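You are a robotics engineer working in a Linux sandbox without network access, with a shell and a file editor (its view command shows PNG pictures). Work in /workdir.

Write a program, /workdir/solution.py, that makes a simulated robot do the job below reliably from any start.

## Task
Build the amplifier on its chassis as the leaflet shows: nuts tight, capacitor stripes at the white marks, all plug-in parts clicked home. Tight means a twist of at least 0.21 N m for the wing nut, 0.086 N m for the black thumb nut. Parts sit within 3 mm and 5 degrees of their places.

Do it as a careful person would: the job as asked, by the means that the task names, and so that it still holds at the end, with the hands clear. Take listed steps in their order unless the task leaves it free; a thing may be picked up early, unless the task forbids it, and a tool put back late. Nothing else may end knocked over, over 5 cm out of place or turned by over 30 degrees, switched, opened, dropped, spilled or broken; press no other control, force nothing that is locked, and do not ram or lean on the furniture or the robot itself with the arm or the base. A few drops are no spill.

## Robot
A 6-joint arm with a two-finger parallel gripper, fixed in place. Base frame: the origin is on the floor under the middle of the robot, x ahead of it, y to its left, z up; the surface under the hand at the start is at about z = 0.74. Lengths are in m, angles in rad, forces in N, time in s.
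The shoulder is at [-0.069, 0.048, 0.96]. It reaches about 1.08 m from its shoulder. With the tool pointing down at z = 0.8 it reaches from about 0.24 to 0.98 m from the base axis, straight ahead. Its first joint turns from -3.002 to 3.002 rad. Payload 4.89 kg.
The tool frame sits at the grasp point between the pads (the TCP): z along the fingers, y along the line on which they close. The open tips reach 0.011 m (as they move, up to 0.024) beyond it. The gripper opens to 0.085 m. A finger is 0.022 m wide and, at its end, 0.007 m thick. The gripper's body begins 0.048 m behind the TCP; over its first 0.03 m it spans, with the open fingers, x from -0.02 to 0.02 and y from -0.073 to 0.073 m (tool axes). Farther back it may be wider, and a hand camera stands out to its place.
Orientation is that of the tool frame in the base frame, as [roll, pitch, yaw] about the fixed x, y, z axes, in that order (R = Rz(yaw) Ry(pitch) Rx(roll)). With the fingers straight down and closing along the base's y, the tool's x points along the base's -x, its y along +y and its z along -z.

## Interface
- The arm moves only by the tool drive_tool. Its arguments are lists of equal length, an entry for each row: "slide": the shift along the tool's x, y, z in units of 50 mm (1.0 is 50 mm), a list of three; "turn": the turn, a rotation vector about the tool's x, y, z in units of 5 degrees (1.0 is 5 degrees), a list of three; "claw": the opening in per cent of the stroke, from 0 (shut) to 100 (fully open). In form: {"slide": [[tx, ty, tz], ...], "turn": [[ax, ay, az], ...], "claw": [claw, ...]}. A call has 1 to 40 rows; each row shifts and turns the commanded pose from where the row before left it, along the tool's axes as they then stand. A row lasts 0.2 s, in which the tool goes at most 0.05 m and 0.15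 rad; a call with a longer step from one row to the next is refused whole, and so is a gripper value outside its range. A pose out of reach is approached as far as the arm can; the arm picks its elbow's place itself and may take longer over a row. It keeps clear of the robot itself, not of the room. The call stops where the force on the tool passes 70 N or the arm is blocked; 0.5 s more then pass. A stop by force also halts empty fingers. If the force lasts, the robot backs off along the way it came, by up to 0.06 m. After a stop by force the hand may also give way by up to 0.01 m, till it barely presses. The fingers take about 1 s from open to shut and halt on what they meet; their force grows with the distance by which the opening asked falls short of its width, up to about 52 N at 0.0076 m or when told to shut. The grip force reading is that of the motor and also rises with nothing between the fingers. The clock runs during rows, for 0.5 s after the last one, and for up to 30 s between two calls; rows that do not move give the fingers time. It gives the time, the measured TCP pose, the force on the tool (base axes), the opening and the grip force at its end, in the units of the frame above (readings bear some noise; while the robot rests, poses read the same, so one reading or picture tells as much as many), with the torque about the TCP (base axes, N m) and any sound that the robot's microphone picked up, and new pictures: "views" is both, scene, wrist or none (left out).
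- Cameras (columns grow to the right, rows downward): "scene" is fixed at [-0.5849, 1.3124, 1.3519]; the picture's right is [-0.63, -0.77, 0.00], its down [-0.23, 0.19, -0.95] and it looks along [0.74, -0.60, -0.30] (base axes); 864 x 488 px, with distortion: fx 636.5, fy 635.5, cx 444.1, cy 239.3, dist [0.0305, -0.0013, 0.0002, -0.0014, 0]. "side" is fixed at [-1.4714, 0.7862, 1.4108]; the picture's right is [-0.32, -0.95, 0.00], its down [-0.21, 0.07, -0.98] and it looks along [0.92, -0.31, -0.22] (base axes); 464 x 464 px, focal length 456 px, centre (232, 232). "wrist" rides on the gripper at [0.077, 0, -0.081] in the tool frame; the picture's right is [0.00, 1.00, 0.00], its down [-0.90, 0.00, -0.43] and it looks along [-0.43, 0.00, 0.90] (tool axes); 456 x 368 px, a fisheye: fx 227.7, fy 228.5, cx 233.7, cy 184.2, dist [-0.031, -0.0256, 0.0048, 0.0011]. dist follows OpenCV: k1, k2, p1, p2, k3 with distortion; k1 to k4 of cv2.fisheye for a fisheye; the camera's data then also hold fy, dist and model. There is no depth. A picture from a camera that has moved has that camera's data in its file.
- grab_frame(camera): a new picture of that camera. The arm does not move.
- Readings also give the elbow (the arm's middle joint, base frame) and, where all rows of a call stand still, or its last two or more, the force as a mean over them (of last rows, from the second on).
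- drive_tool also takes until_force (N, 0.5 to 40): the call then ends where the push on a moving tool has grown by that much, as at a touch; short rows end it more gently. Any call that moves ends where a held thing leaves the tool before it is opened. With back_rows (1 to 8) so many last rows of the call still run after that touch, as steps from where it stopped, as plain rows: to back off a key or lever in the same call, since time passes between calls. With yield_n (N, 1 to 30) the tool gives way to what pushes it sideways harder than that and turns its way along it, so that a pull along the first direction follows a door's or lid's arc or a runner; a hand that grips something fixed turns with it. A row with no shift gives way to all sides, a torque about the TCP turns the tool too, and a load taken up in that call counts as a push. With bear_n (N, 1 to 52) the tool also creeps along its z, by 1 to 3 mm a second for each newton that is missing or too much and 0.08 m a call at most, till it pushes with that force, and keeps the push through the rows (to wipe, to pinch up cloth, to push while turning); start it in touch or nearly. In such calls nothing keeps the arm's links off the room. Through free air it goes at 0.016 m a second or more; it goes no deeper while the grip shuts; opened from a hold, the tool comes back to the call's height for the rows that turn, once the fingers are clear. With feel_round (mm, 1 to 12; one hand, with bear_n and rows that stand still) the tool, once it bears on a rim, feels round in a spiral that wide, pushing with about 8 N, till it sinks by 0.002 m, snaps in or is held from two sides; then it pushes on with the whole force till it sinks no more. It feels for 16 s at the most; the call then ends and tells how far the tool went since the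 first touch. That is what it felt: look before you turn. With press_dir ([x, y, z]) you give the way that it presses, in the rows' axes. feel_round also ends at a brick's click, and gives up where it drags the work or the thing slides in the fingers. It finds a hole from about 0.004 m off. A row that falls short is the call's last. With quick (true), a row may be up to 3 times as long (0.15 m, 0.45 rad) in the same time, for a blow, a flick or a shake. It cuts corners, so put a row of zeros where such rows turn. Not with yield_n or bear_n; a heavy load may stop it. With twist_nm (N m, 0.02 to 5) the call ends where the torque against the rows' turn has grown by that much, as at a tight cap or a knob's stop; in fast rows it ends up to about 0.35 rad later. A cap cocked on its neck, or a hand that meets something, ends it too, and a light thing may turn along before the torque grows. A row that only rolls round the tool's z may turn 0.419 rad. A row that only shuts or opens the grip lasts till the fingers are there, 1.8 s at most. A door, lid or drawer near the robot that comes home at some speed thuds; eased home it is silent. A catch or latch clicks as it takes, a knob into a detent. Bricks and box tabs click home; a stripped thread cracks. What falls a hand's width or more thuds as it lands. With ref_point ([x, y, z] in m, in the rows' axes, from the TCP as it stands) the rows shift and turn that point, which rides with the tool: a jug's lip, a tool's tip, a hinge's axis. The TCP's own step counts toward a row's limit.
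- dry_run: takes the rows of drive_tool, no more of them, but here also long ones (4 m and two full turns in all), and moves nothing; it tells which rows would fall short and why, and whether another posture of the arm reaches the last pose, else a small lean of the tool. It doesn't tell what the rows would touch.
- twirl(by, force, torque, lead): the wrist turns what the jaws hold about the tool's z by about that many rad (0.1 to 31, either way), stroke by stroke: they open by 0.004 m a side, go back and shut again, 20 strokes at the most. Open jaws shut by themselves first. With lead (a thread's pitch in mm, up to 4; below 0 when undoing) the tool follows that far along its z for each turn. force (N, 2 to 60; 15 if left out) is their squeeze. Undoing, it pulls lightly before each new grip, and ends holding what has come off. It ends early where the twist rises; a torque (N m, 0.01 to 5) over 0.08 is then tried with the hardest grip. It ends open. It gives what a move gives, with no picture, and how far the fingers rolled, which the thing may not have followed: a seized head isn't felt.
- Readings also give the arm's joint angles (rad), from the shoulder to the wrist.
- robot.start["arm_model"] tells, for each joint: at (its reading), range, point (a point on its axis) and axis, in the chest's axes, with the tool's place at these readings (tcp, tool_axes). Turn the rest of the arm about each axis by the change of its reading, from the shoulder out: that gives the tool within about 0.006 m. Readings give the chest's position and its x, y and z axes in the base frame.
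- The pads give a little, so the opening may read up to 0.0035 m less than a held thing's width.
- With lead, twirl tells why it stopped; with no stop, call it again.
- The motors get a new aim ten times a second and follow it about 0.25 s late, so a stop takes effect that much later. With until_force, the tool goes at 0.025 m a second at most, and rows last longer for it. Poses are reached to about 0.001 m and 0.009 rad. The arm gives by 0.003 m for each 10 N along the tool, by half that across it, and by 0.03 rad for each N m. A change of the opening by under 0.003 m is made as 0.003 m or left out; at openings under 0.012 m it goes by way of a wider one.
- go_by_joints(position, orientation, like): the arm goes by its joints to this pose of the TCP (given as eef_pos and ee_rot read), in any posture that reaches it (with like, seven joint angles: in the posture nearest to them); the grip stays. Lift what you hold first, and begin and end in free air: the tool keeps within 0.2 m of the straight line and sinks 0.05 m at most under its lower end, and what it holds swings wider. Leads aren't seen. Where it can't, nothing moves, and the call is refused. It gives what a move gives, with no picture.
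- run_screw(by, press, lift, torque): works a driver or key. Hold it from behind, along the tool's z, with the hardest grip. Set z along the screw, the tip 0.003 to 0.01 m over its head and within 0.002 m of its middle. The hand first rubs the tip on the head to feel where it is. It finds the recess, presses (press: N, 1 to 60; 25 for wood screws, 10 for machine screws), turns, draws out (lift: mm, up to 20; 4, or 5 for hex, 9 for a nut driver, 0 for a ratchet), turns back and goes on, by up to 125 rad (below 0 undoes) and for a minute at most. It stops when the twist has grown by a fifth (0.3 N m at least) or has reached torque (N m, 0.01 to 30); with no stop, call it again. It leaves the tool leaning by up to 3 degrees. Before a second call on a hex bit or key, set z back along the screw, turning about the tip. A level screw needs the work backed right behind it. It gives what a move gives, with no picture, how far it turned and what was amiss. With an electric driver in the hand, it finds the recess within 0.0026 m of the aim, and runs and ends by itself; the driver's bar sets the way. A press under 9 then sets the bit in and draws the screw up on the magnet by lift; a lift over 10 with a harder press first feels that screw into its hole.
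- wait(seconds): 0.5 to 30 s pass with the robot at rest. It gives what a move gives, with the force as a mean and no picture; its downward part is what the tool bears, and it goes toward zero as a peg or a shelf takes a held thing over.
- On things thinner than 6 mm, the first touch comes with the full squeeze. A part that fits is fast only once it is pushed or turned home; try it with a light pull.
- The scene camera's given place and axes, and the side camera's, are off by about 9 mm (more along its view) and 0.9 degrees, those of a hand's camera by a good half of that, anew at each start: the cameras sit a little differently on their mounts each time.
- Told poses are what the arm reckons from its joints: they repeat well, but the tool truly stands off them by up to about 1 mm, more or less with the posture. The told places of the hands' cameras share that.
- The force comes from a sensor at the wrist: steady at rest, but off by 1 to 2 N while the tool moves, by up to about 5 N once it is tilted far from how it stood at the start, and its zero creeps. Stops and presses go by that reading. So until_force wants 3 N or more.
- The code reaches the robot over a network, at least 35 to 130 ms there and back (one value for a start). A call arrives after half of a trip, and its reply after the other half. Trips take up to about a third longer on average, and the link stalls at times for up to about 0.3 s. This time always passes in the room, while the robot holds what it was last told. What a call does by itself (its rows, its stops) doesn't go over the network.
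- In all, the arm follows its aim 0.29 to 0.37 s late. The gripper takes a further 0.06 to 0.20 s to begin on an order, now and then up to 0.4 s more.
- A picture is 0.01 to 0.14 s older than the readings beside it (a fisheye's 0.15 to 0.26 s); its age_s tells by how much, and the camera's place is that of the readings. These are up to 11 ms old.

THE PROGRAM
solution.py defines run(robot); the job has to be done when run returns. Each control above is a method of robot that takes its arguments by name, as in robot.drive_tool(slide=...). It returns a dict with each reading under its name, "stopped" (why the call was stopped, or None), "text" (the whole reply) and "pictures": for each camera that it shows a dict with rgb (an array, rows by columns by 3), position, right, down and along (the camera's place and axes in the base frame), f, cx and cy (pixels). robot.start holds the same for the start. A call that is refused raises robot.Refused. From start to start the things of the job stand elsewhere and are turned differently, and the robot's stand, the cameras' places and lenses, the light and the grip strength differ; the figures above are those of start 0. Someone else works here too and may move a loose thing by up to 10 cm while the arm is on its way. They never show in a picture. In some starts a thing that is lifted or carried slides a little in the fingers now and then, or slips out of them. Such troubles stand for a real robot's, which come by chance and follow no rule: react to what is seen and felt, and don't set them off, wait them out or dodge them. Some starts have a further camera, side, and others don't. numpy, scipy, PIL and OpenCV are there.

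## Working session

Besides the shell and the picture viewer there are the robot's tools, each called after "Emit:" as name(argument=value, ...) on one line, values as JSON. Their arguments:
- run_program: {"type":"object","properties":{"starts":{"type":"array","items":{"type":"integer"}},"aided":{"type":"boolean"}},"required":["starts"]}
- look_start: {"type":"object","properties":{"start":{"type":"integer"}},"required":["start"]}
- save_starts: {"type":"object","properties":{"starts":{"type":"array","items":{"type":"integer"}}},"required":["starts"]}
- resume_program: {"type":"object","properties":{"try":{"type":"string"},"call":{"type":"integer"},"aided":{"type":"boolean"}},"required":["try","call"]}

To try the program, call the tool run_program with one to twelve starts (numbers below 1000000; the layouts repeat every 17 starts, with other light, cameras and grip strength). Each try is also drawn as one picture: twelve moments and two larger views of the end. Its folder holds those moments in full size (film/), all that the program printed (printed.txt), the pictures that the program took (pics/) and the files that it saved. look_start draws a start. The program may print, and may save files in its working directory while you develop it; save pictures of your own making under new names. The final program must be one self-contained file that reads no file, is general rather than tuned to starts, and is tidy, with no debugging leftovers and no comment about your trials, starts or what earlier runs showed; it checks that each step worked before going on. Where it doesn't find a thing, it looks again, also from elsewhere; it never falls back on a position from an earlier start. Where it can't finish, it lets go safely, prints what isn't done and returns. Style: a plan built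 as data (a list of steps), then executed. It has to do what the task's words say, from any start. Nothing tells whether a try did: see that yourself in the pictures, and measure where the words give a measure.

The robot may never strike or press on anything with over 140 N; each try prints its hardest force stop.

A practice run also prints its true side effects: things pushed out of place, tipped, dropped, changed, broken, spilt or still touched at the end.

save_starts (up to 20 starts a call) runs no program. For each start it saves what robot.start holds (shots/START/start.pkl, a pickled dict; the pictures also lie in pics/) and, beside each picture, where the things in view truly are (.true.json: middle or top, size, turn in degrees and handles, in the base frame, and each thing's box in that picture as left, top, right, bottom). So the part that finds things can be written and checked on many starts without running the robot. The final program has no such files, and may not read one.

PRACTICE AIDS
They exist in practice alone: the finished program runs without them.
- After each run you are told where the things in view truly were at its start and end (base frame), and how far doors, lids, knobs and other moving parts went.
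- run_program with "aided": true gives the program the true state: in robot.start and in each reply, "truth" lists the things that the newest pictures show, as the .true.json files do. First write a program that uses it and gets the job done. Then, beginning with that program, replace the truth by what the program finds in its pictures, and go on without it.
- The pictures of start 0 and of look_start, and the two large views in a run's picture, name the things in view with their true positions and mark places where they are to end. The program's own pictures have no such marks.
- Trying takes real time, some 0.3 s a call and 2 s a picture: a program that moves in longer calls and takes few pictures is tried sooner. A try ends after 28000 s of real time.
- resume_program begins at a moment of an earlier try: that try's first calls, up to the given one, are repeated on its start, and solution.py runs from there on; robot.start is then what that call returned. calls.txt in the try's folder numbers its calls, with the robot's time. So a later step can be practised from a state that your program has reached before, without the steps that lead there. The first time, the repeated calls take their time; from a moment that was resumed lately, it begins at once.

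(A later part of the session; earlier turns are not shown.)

```bash
cd /workdir; cat src/p80*.py
```

```text
# ---------------------------------------------------------------- handling parts

# The arm's stiffness (N/m) against what the hand presses on.
STIFFNESS = 3000
# How far a part is expected to sit from where it was gripped, and how far it may slide (tool axes).
IN_HAND = (0.0015, 0.0005, 0.0005, 0.004, 0.005, 0.01)
SLIDING = (0.005, 0.0005, 0.005, 0.02, 0.25, 0.02)


class Handler:
    """Takes parts up, lowers them by feel and lets them go."""

    def __init__(self, pilot, scout):
        self.pilot, self.scout = pilot, scout
        self.arm, self.world, self.planner = pilot.arm, pilot.world, pilot.planner
        self.move = None
        self.unloaded = 0.0

    @property
    def held_pose(self):
        return self.arm.pose @ inverse(self.pilot.hold)

    @property
    def push(self):
        return self.arm.force[2] - self.unloaded

    @property
    def snapped(self):
        return 'snap' in self.arm.heard

    def holds(self):
        width = self.move.width
        return max(0.0012, width - 0.004) < self.arm.gap < width + 0.002 and not self.arm.lost

    def choose(self, kind, goal, lean):
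        """A part, its views, its first move to a goal, and how often it is put down on the way.

        That is None for a move that merely gets it out of a fix. A fallen part is put down once
        and looked at anew, unless it is too flat to be picked up more often than need be.
        """
        order = (0, 1, 2) if self.scout.fall is None or kind in (BOARD, PAD, DISC) else (1, 2, 0)
        for thing, views in self.scout.find(kind):
            for stops in order:
                if move := self.planner.route(thing, goal, lean, stops):
                    return thing, views, move, stops
            if move := self.planner.way_out(thing):
                return thing, views, move, None
        raise Setback(f'no {kind.name} is to be seen with room to grip it')

    def fetch(self, kind, goal, lean):
        """Takes a part so that it can go to a goal, if need be after turning or moving it."""
        for _ in range(6):
            thing, views, move, stops = self.choose(kind, goal, lean)
            self.take(thing, move, views)
            if stops == 0:
                return
            self.set_down(move.goal)
            if stops is None:
                self.scout.lose_track(thing)
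        raise Setback(f'the {kind.name} cannot be taken so that it fits')

    def take(self, thing, move, views):
        thing.pose, self.move = move.source, move
        move.hold = move.hold @ shift(0, 0, -thing.shy)
        self.pilot.travel(above(thing.pose @ move.hold, HOVER), move.opening)
        last = self.arm.look()
        self.scout.refit(thing, views + [last])
        fit = Edges(last, thing.kind.solids, thing.pose, self.world.around(thing)).score()
        if fit < -0.4 or length(as_six(inverse(move.source) @ thing.pose)[3:]) > 20 * DEG:
            raise Setback(f'the {thing.kind.name} does not lie as it did')
        tool = thing.pose @ move.hold
        self.pilot.go([above(tool, HOVER)])
        try:
            self.pilot.hold = self.close_on(thing, tool)
        except Setback:
            self.world.snags.append(tool)
            self.scout.lose_track(thing)
            raise
        self.world.things.remove(thing)
        self.pilot.held, thing.handled = thing, True
        self.scout.fall, self.world.snags = None, []
        self.pilot.go([above(self.arm.aim, HOVER)], pace=0.02, rest=1)
        if thing.kind is FUSE and self.scout.rack_has_left(thing.pose, last):
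            thing.shy = min(thing.shy + 0.0012, 0.0024)
            raise Setback('the rack has come up with the fuse')

    def close_on(self, thing, tool):
        """Goes down to a pose of the tool, grips and lifts a little. Returns the hold."""
        free = self.pilot.go_warily(above(tool, 0.004))
        unloaded = self.arm.force[2]
        if not (free and self.arm.follow([tool], pace=0.002, rest=2)):
            raise Setback(f'the fingers met something over the {thing.kind.name}')
        # The pads centre and square the part; along them, it stays where it was.
        hold = self.move.hold @ nudge(as_six(inverse(tool) @ self.arm.pose) * (1, 0, 1, 0, 1, 0))
        self.arm.grip(self.move.width - thing.kind.squeeze)
        self.arm.follow([], rest=3, loaded=True)
        if self.holds():
            self.arm.follow([above(self.arm.aim, 0.005)], pace=0.002, rest=3, loaded=True)
        if self.holds():
            if unloaded - self.arm.force[2] < 8:
                return hold
            self.arm.follow([tool], pace=0.002, rest=1)
        self.arm.grip(self.move.opening)
        raise Setback(f'the {thing.kind.name} does not come up in the fingers')

    def measure_hold(self, view):
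        """Corrects the hold by a view, and returns the part's pose."""
        part, axes = self.pilot.held, view.tool[:3, :3]
        if not self.holds():
            raise Setback(f'the {part.kind.name} has left the fingers')
        expected = view.tool @ inverse(self.pilot.hold)
        around = self.world.scene(place_of(expected), within=0.15)
        pose, fit = fit_pose([view], part.kind.solids, expected, IN_HAND, around, axes=axes)
        slid, better = fit_pose([view], part.kind.solids, expected, SLIDING, around, WIDE_TO_FINE, axes)
        before, after = (view.pixels(carry(either, part.kind.corners)) for either in (pose, slid))
        if better > fit + 0.25 and lengths(after - before).max() > 2:
            self.pilot.hold = inverse(slid) @ view.tool
            raise Setback(f'the {part.kind.name} has slid in the fingers')
        self.pilot.hold = inverse(pose) @ view.tool
        return pose

    def sink(self, depth, limit, step):
        """Goes down in steps till a snap or a push over the limit, or for a depth through free air."""
        self.arm.follow([], rest=3)
        self.unloaded, self.arm.heard = self.arm.force[2], ''
        floor = self.arm.pose[2, 3] - depth
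        for _ in range(int((depth + 2 * limit / STIFFNESS) / step) + 3):
            self.pilot.go([above(self.arm.aim, -step)], rest=3, loaded=True)
            if self.snapped or self.push > limit or self.arm.pose[2, 3] < floor:
                break

    def ease(self):
        """Takes all but a light touch off what the hand presses on."""
        for _ in range(3):
            if self.push > 5:
                eased = above(self.arm.aim, (self.push - 3) / STIFFNESS)
                self.arm.follow([eased], pace=0.004, rest=3, loaded=True)

    def shove(self, way, reach, limit):
        """Slides the held part along a level way till it meets a stop, and takes that load off."""
        self.ease()
        start, unloaded, load = place_of(self.arm.pose), self.arm.force, 0.0
        for _ in range(int((reach + 1.5 * limit / STIFFNESS) / MM) + 1):
            self.pilot.go([shift(*way * MM) @ self.arm.aim], rest=3, loaded=True)
            load = (unloaded - self.arm.force) @ way
            if load > limit or (place_of(self.arm.pose) - start) @ way > reach:
                break
        self.pilot.go([shift(*-way * load / STIFFNESS) @ self.arm.aim], pace=0.002, rest=3, loaded=True)

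    def feel_round(self, force):
        """Rubs the held part on the rim that it rests on, till it drops in."""
        self.ease()
        self.arm.follow([], rest=1, bear_n=force, feel_round=3, press_dir=(-self.arm.aim[2, :3]).tolist())
        self.arm.follow([], rest=3, loaded=True)

    def withdraw(self):
        self.pilot.go([above(self.arm.aim, 0.004)], pace=0.002)
        self.pilot.go([above(self.arm.aim, HOVER)], pace=0.02, rest=1)

    def let_go(self):
        """Releases the held part where it is, and returns it."""
        self.ease()
        part = self.pilot.held
        part.pose, part.likeness, part.merit = self.held_pose, 2.0, None
        self.arm.grip(self.move.opening)
        self.pilot.held = None
        self.world.add(part)
        self.withdraw()
        return part

    def set_down(self, pose):
        tool = pose @ self.pilot.hold
        self.pilot.travel(above(tool, HOVER))
        if self.pilot.go_warily(above(tool, 0.005)):
            self.sink(0.008, 2, 0.001)
        else:
            self.unloaded = self.arm.force[2]
        self.let_go()

    def press(self, part, top, limit, step):
        """Presses with the shut finger tips on a part whose top is to come to a point, till it snaps."""
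        tool, rolls, room = self.planner.rolls_over(top, 0, part)
        best = (np.minimum(room, 0.003) - 0.0002 * np.abs(rolls)).argmax()
        if room[best] < 0:
            raise Setback(f'there is no room to press the {part.kind.name}')
        proud = max(0, part.kind.highest(part.pose) - top[2]) + 0.003
        tool = above(tool @ turn(rolls[best] * Z), proud)
        self.pilot.travel(above(tool, 0.025), 0.0)
        self.arm.grip(0)
        self.pilot.go_warily(tool)
        self.sink(proud + 0.002, limit, step)
        self.ease()
        self.withdraw()
        if not self.snapped:
            self.scout.lose_track(part)
            raise Setback(f'the {part.kind.name} does not click home')

    def recover(self):
        """Gets the hand clear after a setback, and puts back what it still holds."""
        empty = self.arm.lost or self.arm.gap < self.arm.claw / 100 * STROKE + 0.0015
        if self.pilot.held and empty:
            self.pilot.held, self.scout.fall = None, place_of(self.arm.pose)
        lifted = above(self.arm.aim, 0.06)
        free = self.arm.kinematics.joints(lifted) is None or self.pilot.go_warily(lifted, 14)
        if self.pilot.held and free:
            self.set_down(self.move.source)
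        elif self.pilot.held:
            self.unloaded = self.arm.force[2]
            self.let_go()
```

```bash
cd /workdir; cat src/p60*.py src/p70*.py
```

```text
# ---------------------------------------------------------------- what is known to stand where

@dataclass(eq=False)
class Thing:
    """likeness: how well the search bore it out; merit: how well close views did, if there were any;
    handled: it has been in the hand, so its kind is certain; fell: it has fallen, so it may lie anyhow;
    shy: how much less deep than usual it has to be gripped."""
    kind: Kind
    pose: np.ndarray
    fitted: bool = False
    likeness: float = 1.0
    merit: float = None
    handled: bool = False
    fell: bool = False
    shy: float = 0.0

    @property
    def doubted(self):
        return self.merit is not None and self.merit < self.kind.sure

    @property
    def middle(self):
        return self.kind.middle_at(self.pose)

    def outline(self):
        return cv2.convexHull(np.float32(carry(self.pose, self.kind.corners)[:, :2]))

    def covers(self, point, margin):
        return cv2.pointPolygonTest(self.outline(), (float(point[0]), float(point[1])), True) > -margin

    def overlaps(self, other):
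        outlines = [np.float32(thing.outline() / MM) for thing in (self, other)]
        return cv2.intersectConvexConvex(*outlines)[0] > 0.1 * min(map(cv2.contourArea, outlines))


class World:
    """The things with a model, and the relief of all else.

    claims are the places in the relief that things account for; snags, the tool's poses in which a
    grip has just failed.
    """

    FAR = 0.03

    def __init__(self):
        self.things, self.claims, self.snags = [], [], []
        self.level = BENCH_HEIGHT
        self.relief = self.roofs = None

    def start_from(self, relief):
        self.things, self.claims = [], []
        self.relief, self.level = relief, relief.frame[2, 3]

    def add(self, thing):
        self.things.append(thing)
        self.claim(thing)

    def claim(self, thing):
        self.claims.append((thing, thing.kind, thing.pose))
        self.update_relief()

    def disclaim(self, thing):
        self.claims = [claim for claim in self.claims if claim[0] is not thing]
        self.update_relief()

    def update_relief(self):
        self.relief.leave_out(claim[1:] for claim in self.claims)
        discs = [cv2.getStructuringElement(cv2.MORPH_ELLIPSE, (n, n)) for n in (3, 11, 21)]
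        self.roofs = [cv2.dilate(self.relief.heights, disc) for disc in discs]

    def on_bench(self, point):
        return self.relief.at(self.relief.bench, point)

    def fitted(self, kind):
        return next(thing for thing in self.things if thing.fitted and thing.kind is kind)

    def move_assembly(self, member, pose):
        """Moves the chassis and all that is fitted to it so that one of them comes to a pose."""
        change = pose @ inverse(member.pose)
        for thing in self.things:
            if thing.fitted:
                thing.pose = change @ thing.pose

    def decks(self):
        """The broad things on which a part may land, each with the height of its main face."""
        return [(thing, carry(thing.pose, thing.kind.solids[0].corners)[:, 2].max()) for thing in self.things
                if thing.kind.radius > 0.025 and thing.kind is not LEAFLET and not thing.doubted]

    def scene(self, point, without=(), within=0.08):
        """The models that may show near a point."""
        return [(thing.kind.solids, thing.pose) for thing in self.things if thing not in without
                and not thing.doubted and length(thing.middle - point) < thing.kind.radius + within]

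    def rivals(self, thing):
        """The loose parts that are supposed to be where a thing on the bench is."""
        return [other for other in self.things if other is not thing and other.kind.grips
                and not other.fitted and not thing.fell and other.overlaps(thing)]

    def around(self, thing):
        return self.scene(thing.middle, [thing, *self.rivals(thing)])

    def snags_at(self, point):
        return [tool for tool in self.snags if length(place_of(tool) - point) < 0.03]

    def headroom(self, points, radii):
        """The room that is left between each of some balls and the bench with its relief."""
        roof = 0 if self.relief is None else np.choose(
            np.digitize(radii, (0.008, 0.032)), [self.relief.at(r, points) for r in self.roofs])
        return points[..., 2] - radii - self.level - roof

    def room(self, points, radii, without=(), only=None):
        """The room, up to FAR, that is left round each of some balls."""
        flat, radii = points.reshape(-1, 3), np.broadcast_to(radii, points.shape[:-1]).ravel()
        room = np.full(len(flat), self.FAR)
        if only is None:
            room = np.minimum(room, self.headroom(flat, radii))
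        centre = flat.mean(0)
        extent = (lengths(flat - centre) + radii).max() + self.FAR
        for thing in only or self.things:
            if thing in without or length(thing.middle - centre) > thing.kind.radius + extent:
                continue
            near = np.flatnonzero(lengths(flat - thing.middle) < thing.kind.radius + radii + self.FAR)
            local = carry(inverse(thing.pose), flat[near])
            for solid in thing.kind.solids:
                close = lengths(local - solid.middle) < solid.radius + radii[near] + room[near]
                if close.any():
                    some = near[close]
                    room[some] = np.minimum(room[some], solid.distance(local[close]) - radii[some])
        return room.reshape(points.shape[:-1])

    def free_distance(self, without):
        """For each cell of the relief, how far the nearest thing or edge of the bench is."""
        free = np.uint8(self.relief.bench & (self.relief.heights == 0))
        for thing in self.things:
            if thing not in without:
                corners = self.relief.index(carry(thing.pose, thing.kind.corners))
                cv2.fillConvexPoly(free, cv2.convexHull(np.int32(np.rint(corners))), 0)
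        return cv2.distanceTransform(free, cv2.DIST_L2, 5) * self.relief.PITCH


# ---------------------------------------------------------------- planning grips and ways

HOVER = 0.045
LEAN_LIMIT = 62 * DEG


@dataclass
class Move:
    """A way to take a thing to a goal. hold is the tool's pose in the thing's frame."""
    cost: float
    hold: np.ndarray
    width: float
    opening: float
    source: np.ndarray
    goal: np.ndarray


def lean_of(tool):
    return math.acos(np.clip(-tool[2, 2], -1, 1))


def righted(kind, pose, stance, share=1.0):
    """A pose turned to a stance the shortest way, or by a share of that way."""
    up = max((same[:3, :3] @ stance[2, :3] for same in kind.same_as(pose)), key=lambda vector: vector[2])
    turned = turn(unit(np.cross(up, Z)) * share * math.acos(np.clip(up[2], -1, 1))) @ pose
    return kind.resting(turned, kind.middle_at(pose), kind.lowest(pose))


def grip_frames(kind, pose):
    """Each grip of a kind with each way to turn the finger tips, which stand at the grip's middle."""
    rolls = kind.cylinder and abs(pose[2, 2]) < 0.9
    for grip in kind.grips:
        level = heading(pose[2, :2]) + 90 * DEG * grip.axis[0] if rolls else 0
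        spins = range(SPINS // kind.twins if kind.cylinder else 1)
        other, steps = X if grip.axis[2] else Z, range(1 if grip.axis[2] and kind.cylinder else 24)
        for spin, sign, step in itertools.product(spins, (1, -1), steps):
            frame = np.eye(4)
            frame[:3, :3] = np.array([np.cross(other, sign * grip.axis), sign * grip.axis, -other]).T
            spun = turn((level + spin * math.tau / SPINS) * Z)
            frame = spun @ shift(*grip.patch.mean(0)) @ frame @ turn(step * 15 * DEG * Y)
            yield grip, frame, carry(inverse(frame) @ spun, grip.patch)


def seatings(patch, least):
    """Where the tips may stand from a grip's middle, and how well the pads cover its faces there."""
    deepest = min(patch[:, 2].max() / MM + 5, 34 + patch[:, 2].min() / MM)
    places = np.array([(x, 0, z) for x in (0, -2, 2, -4, 4, -6, 6, -8, 8)
                       for z in np.arange(deepest, patch[:, 2].min() / MM + 2.5, -1.0)]) * MM
    away = patch - places[:, None]
    cover = np.clip(np.minimum(0.011 - np.abs(away[..., 0]), -away[..., 2]) / 0.002, 0, 1).mean(1)
    worth = 1 - 0.75 * (1 - cover) / (1 - least) - 25 * np.abs(places[:, 0])
    return places[cover > least], worth[cover > least]


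class Planner:
    def __init__(self, world, kinematics):
        self.world, self.kinematics = world, kinematics

    def body_balls(self, angles, extra=()):
        """Balls round the wrist, the forearm and the hand's body, and more in the tool's frame."""
        (elbow, end, root, centre), tool = self.kinematics.chain(angles)
        balls = np.vstack([HAND_BALLS, *extra])
        return np.vstack([np.c_[carry(tool, balls[:, :3]), balls[:, 3]], [*centre, 0.068], [*root, 0.068],
                          *[[*(end + (elbow - end) * k / 4), 0.066] for k in range(3)]])

    def body_room(self, postures, extra=(), without=()):
        balls = np.array([self.body_balls(angles, extra) for angles in postures])
        return self.world.room(balls[..., :3], balls[..., 3], without).min(1)

    def view_posture(self, tool):
        """The joint angles for looking from a pose with open fingers; None where there is no room."""
        angles = self.kinematics.joints(tool, 0.1)
        if angles is None or angles[2] < 0.3 or abs(math.sin(angles[4])) < 0.35:
            return None
        return angles if self.body_room([angles], [finger_balls(STROKE)])[0] > 0.009 else None

    def posture_cost(self, tool, without=()):
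        """How awkward it is for the arm to come down to this pose; None where it cannot."""
        angles = self.kinematics.joints(tool, 0.12)
        if angles is None or self.kinematics.joints(shift(0, 0, HOVER + 0.02) @ tool) is None:
            return None
        room = self.body_room([angles], without=without)[0]
        if room < 0 or abs(math.sin(angles[4])) < 0.35:
            return None
        failed = sum(np.abs(np.diag(inverse(snag) @ tool)).min() > 0.9
                     for snag in self.world.snags_at(place_of(tool)))
        return (0.3 * max(0, 1 - room / 0.015) + 0.3 * max(0, 0.6 - angles[2])
                + 0.01 * angles[5] ** 2 + 0.15 * lean_of(tool) ** 2 + 0.8 * failed)

    def seating_costs(self, thing, pose, tips, grip, places):
        """The cost of each place of the tips about a pose of the tips; inf where they do not fit."""
        tool = tips @ shift(0, 0, -tip_depth(grip.width))
        skin = np.vstack([finger_points(grip.opening), finger_points(grip.width + 0.0025)])
        lowest = (carry(tool, skin[:, :3])[:, 2] - skin[:, 3]).min() + places @ tool[2, :3]
        floor = thing.kind.lowest(pose) + MM if thing.kind.cradled else self.world.level - grip.dip
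        fit, costs = np.flatnonzero(lowest > floor), np.full(len(places), np.inf)
        cost = self.posture_cost(tool, [thing]) if len(fit) else None
        if cost is not None:
            points = carry(tool, skin[None, :, :3] + places[fit, None])
            own = self.world.room(points, skin[:, 3], only=[Thing(thing.kind, pose)]).min(1)
            points += grip.dip * Z
            ground = self.world.headroom(points, skin[:, 3]).min(1)
            room = self.world.room(points, skin[:, 3], [thing], only=self.world.things).min(1)
            cost += np.array([0.1, 0.5]) @ np.maximum(0, 1 - np.array([ground, room]) / 0.002)
            costs[fit] = np.where(np.min([ground, room, own], 0) > 0, cost, np.inf)
        return costs

    def moves(self, thing, goals, lean=LEAN_LIMIT, sight=-math.pi / 2):
        """Ways to take a thing to any of some poses, best first. There, the tool leans by so much at
        most, and the camera looks down on the fingers at the angle of sight at least."""
        kind, found, known = thing.kind, [], {}

        def suitable(poses, spread, most_lean, least_sight):
            """The poses in which the frame keeps to both limits and its fingers stand about level."""
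            ups = poses[:, 2, :3] @ frame[:3, :3]
            slopes, sights = np.abs(ups[:, 1]), ups @ unit(place_of(CAMERA_IN_TOOL))
            good = (slopes < 0.4) & (-ups[:, 2] >= math.cos(most_lean)) & (sights >= math.sin(least_sight))
            return poses[good & (slopes <= slopes[good].min(initial=1) + spread)]

        def costs_at(pose):
            tips = pose @ frame
            key = (grip, places.tobytes(), *np.round(tips[:3].ravel(), 4))
            if key not in known:
                known[key] = self.seating_costs(thing, pose, tips, grip, places)
            return known[key] + 3 * abs(tips[2, 1])

        sources = np.array(kind.same_as(thing.pose))
        goals = np.array([same for goal in goals for same in kind.same_as(goal)]).reshape(-1, 4, 4)
        for grip, frame, patch in grip_frames(kind, thing.pose):
            starts, ends = suitable(sources, 1, LEAN_LIMIT, -math.pi / 2), suitable(goals, 0.1, lean, sight)
            if not len(starts) or not len(ends):
                continue
            places, worth = seatings(patch, grip.least)
            start_costs = np.array([costs_at(start) for start in starts])
            for goal in ends if np.isfinite(start_costs).any() else ():
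                total = grip.cost + costs_at(goal) + start_costs.min(0) - worth
                best = total.argmin()
                if np.isfinite(total[best]):
                    hold = frame @ shift(*places[best] - tip_depth(grip.width) * Z)
                    found.append(Move(total[best], hold, grip.width, grip.opening,
                                      starts[start_costs[:, best].argmin()], goal))
        return sorted(found, key=lambda move: move.cost)

    def spots(self, thing, towards, count=4):
        """Roomy places on the bench, well within reach, to put a thing down on its way."""
        relief, free = self.world.relief, self.world.free_distance([thing])
        cells = relief.cells[..., :2]
        out = lengths(cells - self.kinematics.base[:2])
        way = lengths(cells - thing.middle[:2]) + lengths(cells - towards[:2])
        awkward = np.maximum(0, np.abs(out - 0.6) - 0.14)
        worth = np.minimum(free, thing.kind.radius + 0.06) - 0.06 * way - awkward
        for _ in range(count):
            spot = cells.reshape(-1, 2)[worth.argmax()]
            worth[lengths(cells - spot) < 0.09] = -1
            yield spot, free

    def resting_places(self, thing, stance, spot, free):
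        """Poses of a thing in a stance on a spot that leave room round it."""
        kind = thing.kind
        low, high = kind.corners.min(0), kind.corners.max(0)
        box = np.stack(np.meshgrid(*np.linspace(low, high, 9).T), -1).reshape(-1, 3)
        poses = [kind.resting(orientation, spot, self.world.level)
                 for tilt in (kind.tilts if stance is UPRIGHT else [0])
                 for orientation in orientations(kind, [stance @ turn(tilt * DEG * X)], 30)]
        return [pose for pose in poses if self.world.relief.at(free, carry(pose, box)).min() > 0.012]

    def route(self, thing, goal, lean, stops):
        """The first move of a way to a goal on which a thing is put down so many times; or None.

        At its last stop it stands upright, if it is of a kind that can, and tilts little if it can.
        """
        if not stops:
            return next(iter(self.moves(thing, [goal], lean, 10 * DEG)), None)
        upright = [stance for stance in thing.kind.stances if stance is UPRIGHT]
        others = [stance for stance in thing.kind.stances + thing.kind.tumbles if stance is not UPRIGHT]
        source = thing.pose
        for stance in (upright or others) if stops == 1 else others:
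            for spot, free in self.spots(thing, place_of(goal), 4 // stops):
                moves, tried = self.moves(thing, self.resting_places(thing, stance, spot, free)), []
                for move in sorted(moves, key=lambda move: move.cost + (0.8 < move.goal[2, 2] < 0.93)):
                    settled = righted(thing.kind, move.goal, stance)
                    new = all(length(settled[:3, 2] - axis) > 0.01 for axis in tried)
                    if new and len(tried) < 12 // stops ** 2:
                        tried.append(settled[:3, 2])
                        thing.pose = settled
                        onward = self.route(thing, goal, lean, stops - 1)
                        thing.pose = source
                        if onward:
                            return move
        return None

    def way_out(self, thing):
        """A move that turns a thing as far as may be to how it is laid out, to settle; or None."""
        spot, free = next(self.spots(thing, thing.middle))
        for share, height in itertools.product((1, 5 / 6, 2 / 3, 1 / 2, 1 / 3, 0), (0, 0.005)):
            stance = righted(thing.kind, thing.pose, thing.kind.stances[0], share)
            goals = [shift(0, 0, height) @ pose for pose in self.resting_places(thing, stance, spot, free)]
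            for move in self.moves(thing, goals):
                return move
        return None

    def rolls_over(self, tips, gap, thing):
        """The tool straight down with its tips at a point, rolls from there, and the room at each."""
        tool = pointing_down(tips + tip_depth(gap) * Z, heading(tips - self.kinematics.base))
        tool = tool @ turn(-self.kinematics.joints(tool, -1)[5] * Z)
        rolls, skin = np.arange(-160, 161, 2.5) * DEG, finger_points(gap)
        poses = [tool @ turn(roll * Z) for roll in rolls]
        room = self.world.room(np.array([carry(pose, skin[:, :3]) for pose in poses]), skin[:, 3], [thing])
        barred = [self.posture_cost(pose, [thing]) is None for pose in poses]
        return tool, rolls, np.where(barred, -1, room.min(1))

    def lifts(self, pose, angles, height):
        """Postures over a pose: swung up from the shoulder, straight up, and up towards the robot."""
        inward = np.r_[unit(self.kinematics.base[:2] - pose[:2, 3]), 0]
        places = [max(0, height) * (Z + slant * inward) for slant in (0, 0.6)]
        postures = [self.kinematics.joints(shift(*place) @ pose, -0.02) for place in places]
        return [self.kinematics.raised(angles, height)] + [other for other in postures if other is not None]

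    def way(self, start, goal, extra, without=()):
        """Legs of tool poses from one pose in the air to another, as low as is free; or None."""
        def free(first, last):
            return self.body_room(self.kinematics.between(first, last, 4), extra, without).min() >= least

        ends = [self.kinematics.joints(pose, -0.02) for pose in (start, goal)]
        if ends[0] is None or ends[1] is None:
            return None
        least = min(0.008, *self.body_room(ends, extra, without) - 0.001)
        lower, higher = sorted((start[2, 3], goal[2, 3]))
        for level in [lower, *(higher + np.arange(0, 0.4, 0.025))]:
            lifted = [next((up for up in self.lifts(pose, end, level - pose[2, 3]) if free(end, up)), None)
                      for pose, end in zip((start, goal), ends)]
            if lifted[0] is not None and lifted[1] is not None and free(*lifted):
                corners = [ends[0], *lifted, ends[1]]
                return [[self.kinematics.chain(q)[1] for q in self.kinematics.between(a, b)]
                        for a, b in zip(corners, corners[1:]) if length(a - b) > 1e-6]
        return None
# ---------------------------------------------------------------- going about

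def above(pose, height):
    return shift(0, 0, height) @ pose


class Pilot:
    """Takes the hand, and what it holds, through the air. hold is the tool's pose in that thing's frame."""

    def __init__(self, robot):
        self.arm = Arm(robot)
        self.world = World()
        self.planner = Planner(self.world, self.arm.kinematics)
        self.held = self.hold = None

    def go(self, poses, **options):
        if not self.arm.follow(poses, **options):
            struck = 'passed its limit' in self.arm.stopped and not options.get('loaded')
            raise (Impasse if struck else Setback)(f'the arm stopped: {self.arm.stopped}')

    def go_warily(self, pose, force=8):
        """A straight way that ends at a touch. One stop alone may come from the sensor's noise."""
        for _ in range(2):
            if self.arm.follow([pose], pace=0.005, rest=2, until_force=force):
                return True
        return False

    def balls(self, gap):
        """Balls round the fingers, as they are and at a gap, and round their load (tool frame)."""
        balls = [finger_balls(self.arm.gap), finger_balls(gap)]
        if self.held:
            points = carry(inverse(self.hold), self.held.kind.skin)
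            balls.append(np.c_[points, np.full(len(points), 0.004)])
        return balls

    def clear_of(self, tool, balls):
        """The lowest pose straight over one of the tool in which the balls have room."""
        for _ in range(20):
            angles = self.arm.kinematics.joints(tool, -0.02)
            if (angles is None or self.arm.kinematics.joints(above(tool, 0.005)) is None
                    or self.planner.body_room([angles], balls)[0] > 0.008):
                break
            tool = above(tool, 0.005)
        return tool

    def travel(self, goal, gap=None):
        """Goes to a pose in the air. On the way, empty fingers go to the gap if one is given."""
        balls = self.balls(self.arm.gap if gap is None else gap)
        first, last = self.clear_of(self.arm.aim, balls), self.clear_of(goal, balls)
        legs = self.planner.way(first, last, balls)
        if legs is None:
            raise Setback('there is no free way')
        if first is not self.arm.aim:
            self.go([first], pace=0.02, rest=1)
        if gap is not None:
            self.arm.claw = 100 * gap / STROKE
        self.go([pose for leg in legs for pose in leg + leg[-1:]], rest=2)
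        if last is not goal and not self.go_warily(goal):
            raise Setback('the hand met something on its way down')

    def can_reach(self, tool):
        balls = self.balls(STROKE)
        return self.planner.way(self.clear_of(self.arm.aim, balls), tool, balls) is not None

    def look_from(self, tool):
        self.travel(tool, STROKE)
        return self.arm.look()
```

```bash
cd /workdir; cat src/p75*.py
```

```text
# ---------------------------------------------------------------- finding things

# Places of the camera in the chassis's frame: (x, y) for a survey of the bench round it, for a
# closer sweep and for the assembly; (x, y, height, yaw, lean) for finding how it sits on the hand.
SURVEY = [(-0.4, -0.15), (-0.15, -0.17), (0.1, -0.17), (0.35, -0.17), (0.55, -0.15),
          (0.5, 0.08), (0.3, 0.08), (0, 0.02), (-0.35, 0.05)]
SWEEP = [(side * x, y) for side, y in ((1, -0.25), (-1, -0.08), (1, 0.1)) for x in np.linspace(-0.6, 0.6, 8)]
OVER_ASSEMBLY = [(-0.09, -0.05), (0.07, -0.05)]
BEFORE_ASSEMBLY = [(0, -0.08), (-0.1, -0.12), (0.1, -0.12)]
GAUGING = [(0, -0.05, 0.2, 0, 0), (0.1, 0, 0.17, 1.5, 0), (-0.1, 0, 0.17, -1.5, 0),
           (0, -0.16, 0.15, 0, 0.5), (0.024, 0.018, 0.19, 2.2, -0.3), (-0.024, 0.018, 0.19, -2.2, -0.3)]
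BIG = [BOARD, PAD, DISC, RING, COVER, CONTROL, CARD, CAPACITOR, CARD_RACK]
SMALL = [RELAY, FUSE, WING_NUT, THUMB_NUT, ORANGE_KNOB, GREY_KNOB]
SIGHT = np.array([-0.35, 0, 0.937])


def camera_at(point, yaw, lean=0.0):
    """The pose of the tool that puts its camera at a point."""
    tool = pointing_down((0, 0, 0), yaw, lean)
    return shift(*point - carry(tool, place_of(CAMERA_IN_TOOL))) @ tool


class Scout:
    """Looks for things with the hand camera and enters them in the world.

    fall is where the hand was when it lost a part, as long as that part is not picked up again.
    A fallen part shows against earlier views: records of the assembly, and those of the stock.
    """

    def __init__(self, pilot, counts):
        self.pilot, self.counts = pilot, counts
        self.arm, self.world, self.planner = pilot.arm, pilot.world, pilot.planner
        self.chassis = None
        self.fall, self.records, self.stock = None, [], []

    def take_stock(self):
        self.pilot.go([above(self.arm.aim, max(0, HIGH - self.arm.aim[2, 3]))])
        overview = self.find_chassis()
        self.stock = self.survey(SURVEY, 0.33)
        views = self.stock + [overview]
        self.map_bench(views)
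        self.gauge_lens(overview)
        self.map_bench(views)
        for kinds in [[kind] for kind in BIG] + [SMALL]:
            self.enter(views, kinds)
        self.enter_stand()

    def enter_stand(self):
        """The stand is as pale as the bench, but the two parts on its posts tell where it is."""
        posts = [thing.middle for thing in self.world.things
                 if thing.kind in (PAD, DISC) and thing.middle[2] > self.world.level + 0.01]
        if len(posts) == 2 and abs(length(posts[1] - posts[0]) - 0.085) < 0.006:
            place = shift(*np.mean(posts, 0)[:2], self.world.level)
            self.world.add(Thing(STAND, place @ turn(heading(posts[1] - posts[0]) * Z)))

    def within_reach(self, tool):
        """The tool's pose, drawn towards the robot as far as needed; None if that does not help."""
        inward = np.r_[unit(self.arm.kinematics.base[:2] - tool[:2, 3]), 0]
        for step in np.arange(0, 0.3, 0.015):
            if self.planner.view_posture(shift(*step * inward) @ tool) is not None:
                return shift(*step * inward) @ tool
        return None

    def find_chassis(self):
        """Looks round from high up, and returns a view from over the chassis."""
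        for out, bearing in itertools.product((0.42, 0.62), (35, -15, 80, -60, 120, -105, 160, -150)):
            place = self.arm.kinematics.base + out * turn(bearing * DEG * Z)[:3, 0]
            tool = self.within_reach(camera_at(np.r_[place[:2], HIGH + 0.08], bearing * DEG))
            guess = None if tool is None else chassis_guess(self.pilot.look_from(tool))
            if guess is None:
                continue
            yaw = heading(place_of(guess))
            eye = place_of(guess) + carry(turn(yaw * Z), (-0.08, 0, 0.4))
            tool = self.within_reach(camera_at(eye, yaw))
            if tool is None:
                continue
            view = self.pilot.look_from(tool)
            guess = chassis_guess(view)
            if guess is not None:
                pose, score = fit_chassis(view, guess)
                if score > 0.3:
                    self.chassis = Thing(CHASSIS, pose, fitted=True)
                    return view
        raise Setback('the chassis is not to be seen')

    def survey(self, stations, height, yaw=0.0):
        """Views from those of some stations that the arm can get to."""
        frame, views = self.chassis.pose, []
        for x, y in stations:
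            tool = self.within_reach(camera_at(carry(frame, (x, y, height)), heading(frame[:3, 1]) + yaw))
            if tool is not None and self.pilot.can_reach(tool):
                views.append(self.pilot.look_from(tool))
        return views

    def follow_chassis(self, views, guess, stages):
        """Whether views bear out the chassis near a guess. If it has moved, the assembly's models follow."""
        last = self.chassis.pose
        parts = [(thing.kind.solids, guess @ inverse(last) @ thing.pose) for thing in self.world.things
                 if thing.fitted and thing is not self.chassis]
        pose, fit = fit_pose(views, CHASSIS.solids, guess, (0.03, 0.03) + ON_LEVEL[2:], parts, stages)
        if fit > 0.35 and lengths(carry(pose, CHASSIS.corners) - carry(last, CHASSIS.corners)).max() > 0.003:
            self.world.move_assembly(self.chassis, pose)
        return fit > 0.35

    def record_assembly(self):
        """Takes the records. If the chassis is not in its place in them, looks for it from higher up."""
        if self.fall is not None:
            return
        self.records, last = self.survey(OVER_ASSEMBLY, 0.2), self.chassis.pose
        if self.records and not self.follow_chassis(self.records, last, COARSE_TO_FINE):
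            views, stages = self.survey(BEFORE_ASSEMBLY, 0.38), WIDE_TO_COARSE + COARSE_TO_FINE
            if any(self.follow_chassis(views, assembly_guess(view, last), stages) for view in views):
                self.records = self.survey(OVER_ASSEMBLY, 0.2)

    def rack_has_left(self, fuse, earlier):
        """Whether the rack that an earlier view shows under a fuse's pose is no longer on the bench."""
        def fit(view):
            return max(fit_pose([view], FUSE_RACK.solids, under @ shift(0, y, 0))[1] for y in (-0.016, 0.016))

        under = shift(*FUSE.middle_at(fuse)[:2], self.world.level) @ turn(heading(fuse[:3, 2]) * Z)
        before = fit(earlier)
        return before > 0.2 and fit(self.arm.look()) < before - 0.4

    def lose_track(self, thing):
        """Notes that a part may have moved or toppled where it was left."""
        thing.fell, self.fall = True, thing.middle

    def revisit(self, earlier_views):
        views = []
        for earlier in earlier_views:
            if self.pilot.can_reach(earlier.tool):
                views.append(self.pilot.look_from(earlier.tool))
                views[-1].earlier = earlier
        return views

    def map_bench(self, views):
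        relief = Relief(views, self.chassis.pose)
        leaflet = relief.leaflet()
        self.world.start_from(relief)
        self.world.add(self.chassis)
        if leaflet is not None:
            self.world.add(Thing(LEAFLET, leaflet))

    def gauge_lens(self, overview):
        views, frame = [overview], self.chassis.pose
        for x, y, height, yaw, lean in GAUGING:
            for more in (0, 0.03, 0.06, 0.09):
                tool = camera_at(carry(frame, (x, y, height + more)), heading(frame[:3, 1]) + yaw, lean)
                if self.planner.view_posture(tool) is not None:
                    views.append(self.pilot.look_from(tool))
                    break
        self.chassis.pose = fit_lens(self.arm.lens, views, CHASSIS.solids, frame)
        if np.median([Edges(view, CHASSIS.solids, self.chassis.pose).score() for view in views]) < 0.35:
            self.arm.lens.error = np.eye(4)
            raise Setback('the views of the chassis do not agree')

    def enter(self, views, kinds):
        """Enters the likeliest sightings of some kinds, as many of each as are still missing."""
        def free(point, margin=0.002):
            return (self.world.on_bench(point) and length(point - self.chassis.middle) < 0.75
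                    and not any(length((thing.middle - point)[:2]) < 0.008 if thing.doubted
                                else thing.covers(point, margin)
                                for thing in self.world.things if thing.kind not in (CARD_RACK, STAND)))

        around = [(CHASSIS.solids, self.chassis.pose)]
        found = [Thing(kind, pose, likeness=likeness) for kind in kinds for rest in kind.rests
                 for likeness, pose in sightings(views, kind, self.world.level + rest, free, around)]
        for thing in sorted(found, key=lambda thing: -thing.likeness):
            known = sum(other.kind is thing.kind and not other.doubted for other in self.world.things)
            if thing.likeness > 0.25 and known < self.counts.get(thing.kind, 1) and free(thing.middle, 0.004):
                self.world.things = [other for other in self.world.things
                                     if not (other.doubted and other.covers(thing.middle, 0.01))]
                self.world.add(thing)

    def suspects(self, views, kind):
        """What looks like a part that fell, be it on the bench or on other things; best first."""
        others = [thing for thing in self.world.things if thing.fitted or not (thing.doubted or thing.fell)]
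        scene, found = [(thing.kind.solids, thing.pose) for thing in others], []
        built = [(thing.kind.solids, thing.pose) for thing in others if thing.fitted]
        decks = [(deck, level) for deck, level in self.world.decks() if deck.covers(self.fall, 0.2)]
        stances = kind.stances + kind.tumbles
        for deck, level in [(None, self.world.level), *decks]:
            def wanted(point):
                if deck:
                    return deck.covers(point, 0.5 * kind.radius)
                return (self.world.on_bench(point) and not self.chassis.covers(point, 0)
                        and length((point - self.fall)[:2]) < 0.4)

            def hints(view, *sought):
                if view.earlier is None:
                    return [point for point in patches(view, *sought)
                            if not any(thing.covers(point, 0) for thing in others)]
                return changes(view, *sought, () if view.earlier in self.records else built)

            for _, pose in sightings(views, kind, level, wanted, scene, hints, stances)[:8]:
                judges = best_views(views, kind.middle_at(pose), 3)
                if judges:
                    merit, _ = borne_out(judges, kind, pose, ASKEW, scene)
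                    likeness = (merit - length((place_of(pose) - self.fall)[:2])
                                - 0.2 * len(self.world.snags_at(kind.middle_at(pose))))
                    found.append(Thing(kind, pose, likeness=likeness, handled=True, fell=True))
        seen = [other for other in others if other.kind is kind]
        for thing in sorted(found, key=lambda thing: -thing.likeness):
            if all(length((other.middle - thing.middle)[:2]) > 0.6 * kind.radius for other in seen):
                seen.append(thing)
                yield thing

    def look_closely(self, thing, lean, yaw=None):
        """A close view of a thing with about this lean, and heading if one is given; or None."""
        point, options = thing.middle, []
        roll = self.arm.reply['joint angles'][-1]
        distance = 0.165 + 0.5 * max(0, thing.kind.radius - 0.03)
        headings = np.arange(24) * 15 * DEG
        for towards, tilt, more in itertools.product(headings, (0, 0.25, 0.5, 0.75), (0, 0.05)):
            tool = pointing_down((0, 0, 0), towards, tilt)
            eye = point - (distance + more) * tool[:3, :3] @ SIGHT
            tool = camera_at(eye, towards, tilt)
            angles = self.planner.view_posture(tool)
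            if angles is not None:
                line = point + np.outer(np.arange(0.02, 0.12, 0.008), unit(eye - point))
                hidden = self.world.room(line, 0.006, [thing]).min() < 0
                astray = 0.1 * abs(angles[5] - roll) if yaw is None else abs(wrapped(towards - yaw))
                cost = 2 * abs(tilt - lean) + 10 * more + astray + 0.04 * angles[5] ** 2 + 2 * hidden
                options.append((cost, tool))
        for _, tool in sorted(options, key=lambda option: option[0])[:12]:
            if self.pilot.can_reach(tool):
                return self.pilot.look_from(tool)
        return None

    def identify(self, thing, views):
        """Corrects a thing's kind and pose by what views show in its place, and sets its merit."""
        around, found = self.world.around(thing), []
        for kind in SMALL if thing.kind in SMALL and not thing.handled else [thing.kind]:
            for rest, stance in itertools.product(kind.rests, kind.stances):
                level = self.world.level + rest
                likeness, pose = recognise_in_turn(views, kind, thing.middle, level, 0.008, around, [stance])
                pose, fit = fit_pose(views, kind.solids, pose, around=around)
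                found.append((likeness + fit - clash(kind, pose, around), fit, kind, pose))
        thing.merit, fit, thing.kind, thing.pose = max(found, key=lambda option: option[0])
        if len(views) > 1:
            askew, better = fit_pose(views, thing.kind.solids, thing.pose, ASKEW, around, WIDE_TO_FINE)
            thing.merit += max(0, better - fit - 0.15)
            if better > fit + 0.3 and length(as_six(inverse(thing.pose) @ askew)[3:]) > 6 * DEG:
                thing.pose = askew

    def locate(self, thing, views):
        """Finds how a fallen part lies, be it on or against something else, and sets its merit."""
        kind, point = thing.kind, thing.middle
        around, reach = self.world.around(thing), 0.006 + 0.3 * kind.radius
        merit, pose = borne_out(views, kind, thing.pose, ASKEW, around)
        found = [(merit - 0.15, pose)]
        levels = [level for deck, level in self.world.decks()
                  if deck is not thing and deck.covers(point, kind.radius)]
        if not self.chassis.covers(point, -kind.radius):
            levels.append(self.world.level)
        stable = kind.stances + kind.tumbles
        for stances in (stable, tumbled(kind))[:len(views)]:
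            guesses = [recognise_in_turn(views, kind, point, level, reach, around, [stance])
                       for stance, level in itertools.product(stances, levels)]
            for _, guess in sorted(guesses, key=lambda guess: -guess[0])[:10]:
                if stances is stable:
                    found.append(borne_out(views, kind, guess, ON_LEVEL, around))
                if len(views) > 1:
                    merit, pose = borne_out(views, kind, guess, ASKEW, around)
                    found.append((merit - 0.15, pose))
            thing.merit, thing.pose = max(found, key=lambda option: option[0])
            if thing.merit > kind.sure + 0.45:
                break

    def refit(self, thing, views):
        """Refines the pose of a thing that is known well."""
        around = self.world.around(thing)
        if thing.kind is CAPACITOR:
            thing.pose = by_stripe(views, thing.pose)
        thing.pose, _ = fit_pose(views, thing.kind.solids, thing.pose, around=around)
        if thing.kind is CAPACITOR:
            thing.pose = by_stripe(views, thing.pose)

    def examine(self, thing):
        """Looks at a thing from above and aslant, and returns the views."""
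        kind, pose, views = thing.kind, thing.pose, [self.look_closely(thing, 0)]
        if views[0] is None:
            thing.merit = 0.0
            return []
        judge = self.locate if thing.fell else self.identify
        judge(thing, views)
        yaw = heading(thing.middle - views[0].eye) + math.copysign(1.5, self.arm.reply['joint angles'][-1])
        if abs(thing.pose[2, 2]) < 0.5 and kind.cylinder and (kind is CAPACITOR or thing.fell):
            yaw = heading(thing.pose[:3, 2])
        views += filter(None, [self.look_closely(thing, 0.5, yaw + more) for more in (0, math.pi)])
        judge(thing, views)
        if thing.kind is CAPACITOR:
            self.refit(thing, views)
        if not thing.doubted:
            self.accept(thing, views)
        elif not thing.fell:
            if thing.merit < 0.6 * thing.kind.sure:
                thing.kind, thing.pose = kind, pose
            if all(paints_at(view, thing.middle) == BENCH for view in views):
                self.world.things.remove(thing)
            elif kind in SMALL:
                self.world.disclaim(thing)
            self.enter(views, [kind])
        return views

    def accept(self, thing, views):
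        """Gives a thing its place, and refines the poses of its neighbours."""
        for rival in self.world.rivals(thing):
            self.world.things.remove(rival)
        if not thing.fell:
            self.world.claim(thing)
        for other in self.world.things:
            if (other is not thing and not other.fitted and other.kind is not LEAFLET
                    and other.covers(thing.middle, thing.kind.radius + 0.035)):
                pose, fit = fit_pose(views, other.kind.solids, other.pose, ON_LEVEL,
                                     self.world.around(other), WIDE_TO_FINE)
                if fit > 0.15:
                    other.pose = pose

    def searches(self):
        """Sets of views, ever more thorough."""
        if self.fall is None:
            yield self.survey(SURVEY, 0.3, 0.5)
        else:
            nearest = sorted(self.stock, key=lambda view: length(view.eye - self.fall))
            yield self.revisit(nearest[:3] + self.records)
            yield self.revisit(nearest[3:])
        yield self.survey(SWEEP, 0.22)

    def candidates(self, kind):
        """What may be a part of this kind: things that are known, then what searches turn up, then
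        what may have been mistaken or wrongly doubted."""
        def known(wanted, count):
            for _ in range(count):
                things = [thing for thing in self.world.things
                          if not thing.fitted and thing not in tried and wanted(thing)]
                if things:
                    tried.append(max(things, key=lambda thing: thing.likeness))
                    yield tried[-1]

        tried, alike = [], SMALL if kind in SMALL else [kind]
        yield from known(lambda thing: thing.kind is kind and not thing.doubted, 6)
        for views in self.searches():
            for _ in range(2):
                self.enter(views, [kind])
                yield from known(lambda thing: thing.kind is kind and not thing.doubted, 2)
            yield from known(lambda thing: thing.kind in alike and thing.merit is None, 12)
            doubted = [thing for thing in self.world.things if thing.kind in alike and thing.doubted]
            yield from sorted(doubted, key=lambda thing: -thing.merit)[:2]

    def fallen_candidates(self, kind):
        """What may be the part that fell: what was last taken for it, and what searches turn up."""
        last = [thing for thing in self.world.things if thing.fell and not thing.fitted]
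        elusive = [thing for thing in last if len(self.world.snags_at(thing.middle)) > 1]
        yield from (thing for thing in last if thing not in elusive)
        for views in self.searches():
            yield from itertools.islice(self.suspects(views, kind), 3)
            while elusive:
                yield elusive.pop()

    def confirm(self, thing, kind, share=1.0):
        """Close views of a thing, if they bear out its kind with a share of the usual merit."""
        self.world.things = [thing] + [other for other in self.world.things if other is not thing
                                       and (other.fitted or not (other.fell and thing.fell))]
        views = self.examine(thing)
        return views if thing.kind is kind and thing.merit >= share * kind.sure else None

    def find(self, kind):
        """The loose parts of this kind that close views bear out, each with those views.

        A fallen part may lie half hidden, so the best of the doubted ones comes last.
        """
        doubted = []
        for thing in self.candidates(kind) if self.fall is None else self.fallen_candidates(kind):
            if views := self.confirm(thing, kind):
                yield thing, views
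            elif thing.fell and thing.kind is kind:
                doubted.append(thing)
        for thing in sorted(doubted, key=lambda thing: -thing.merit)[:1]:
            if views := self.confirm(thing, kind, 0.6):
                yield thing, views
```

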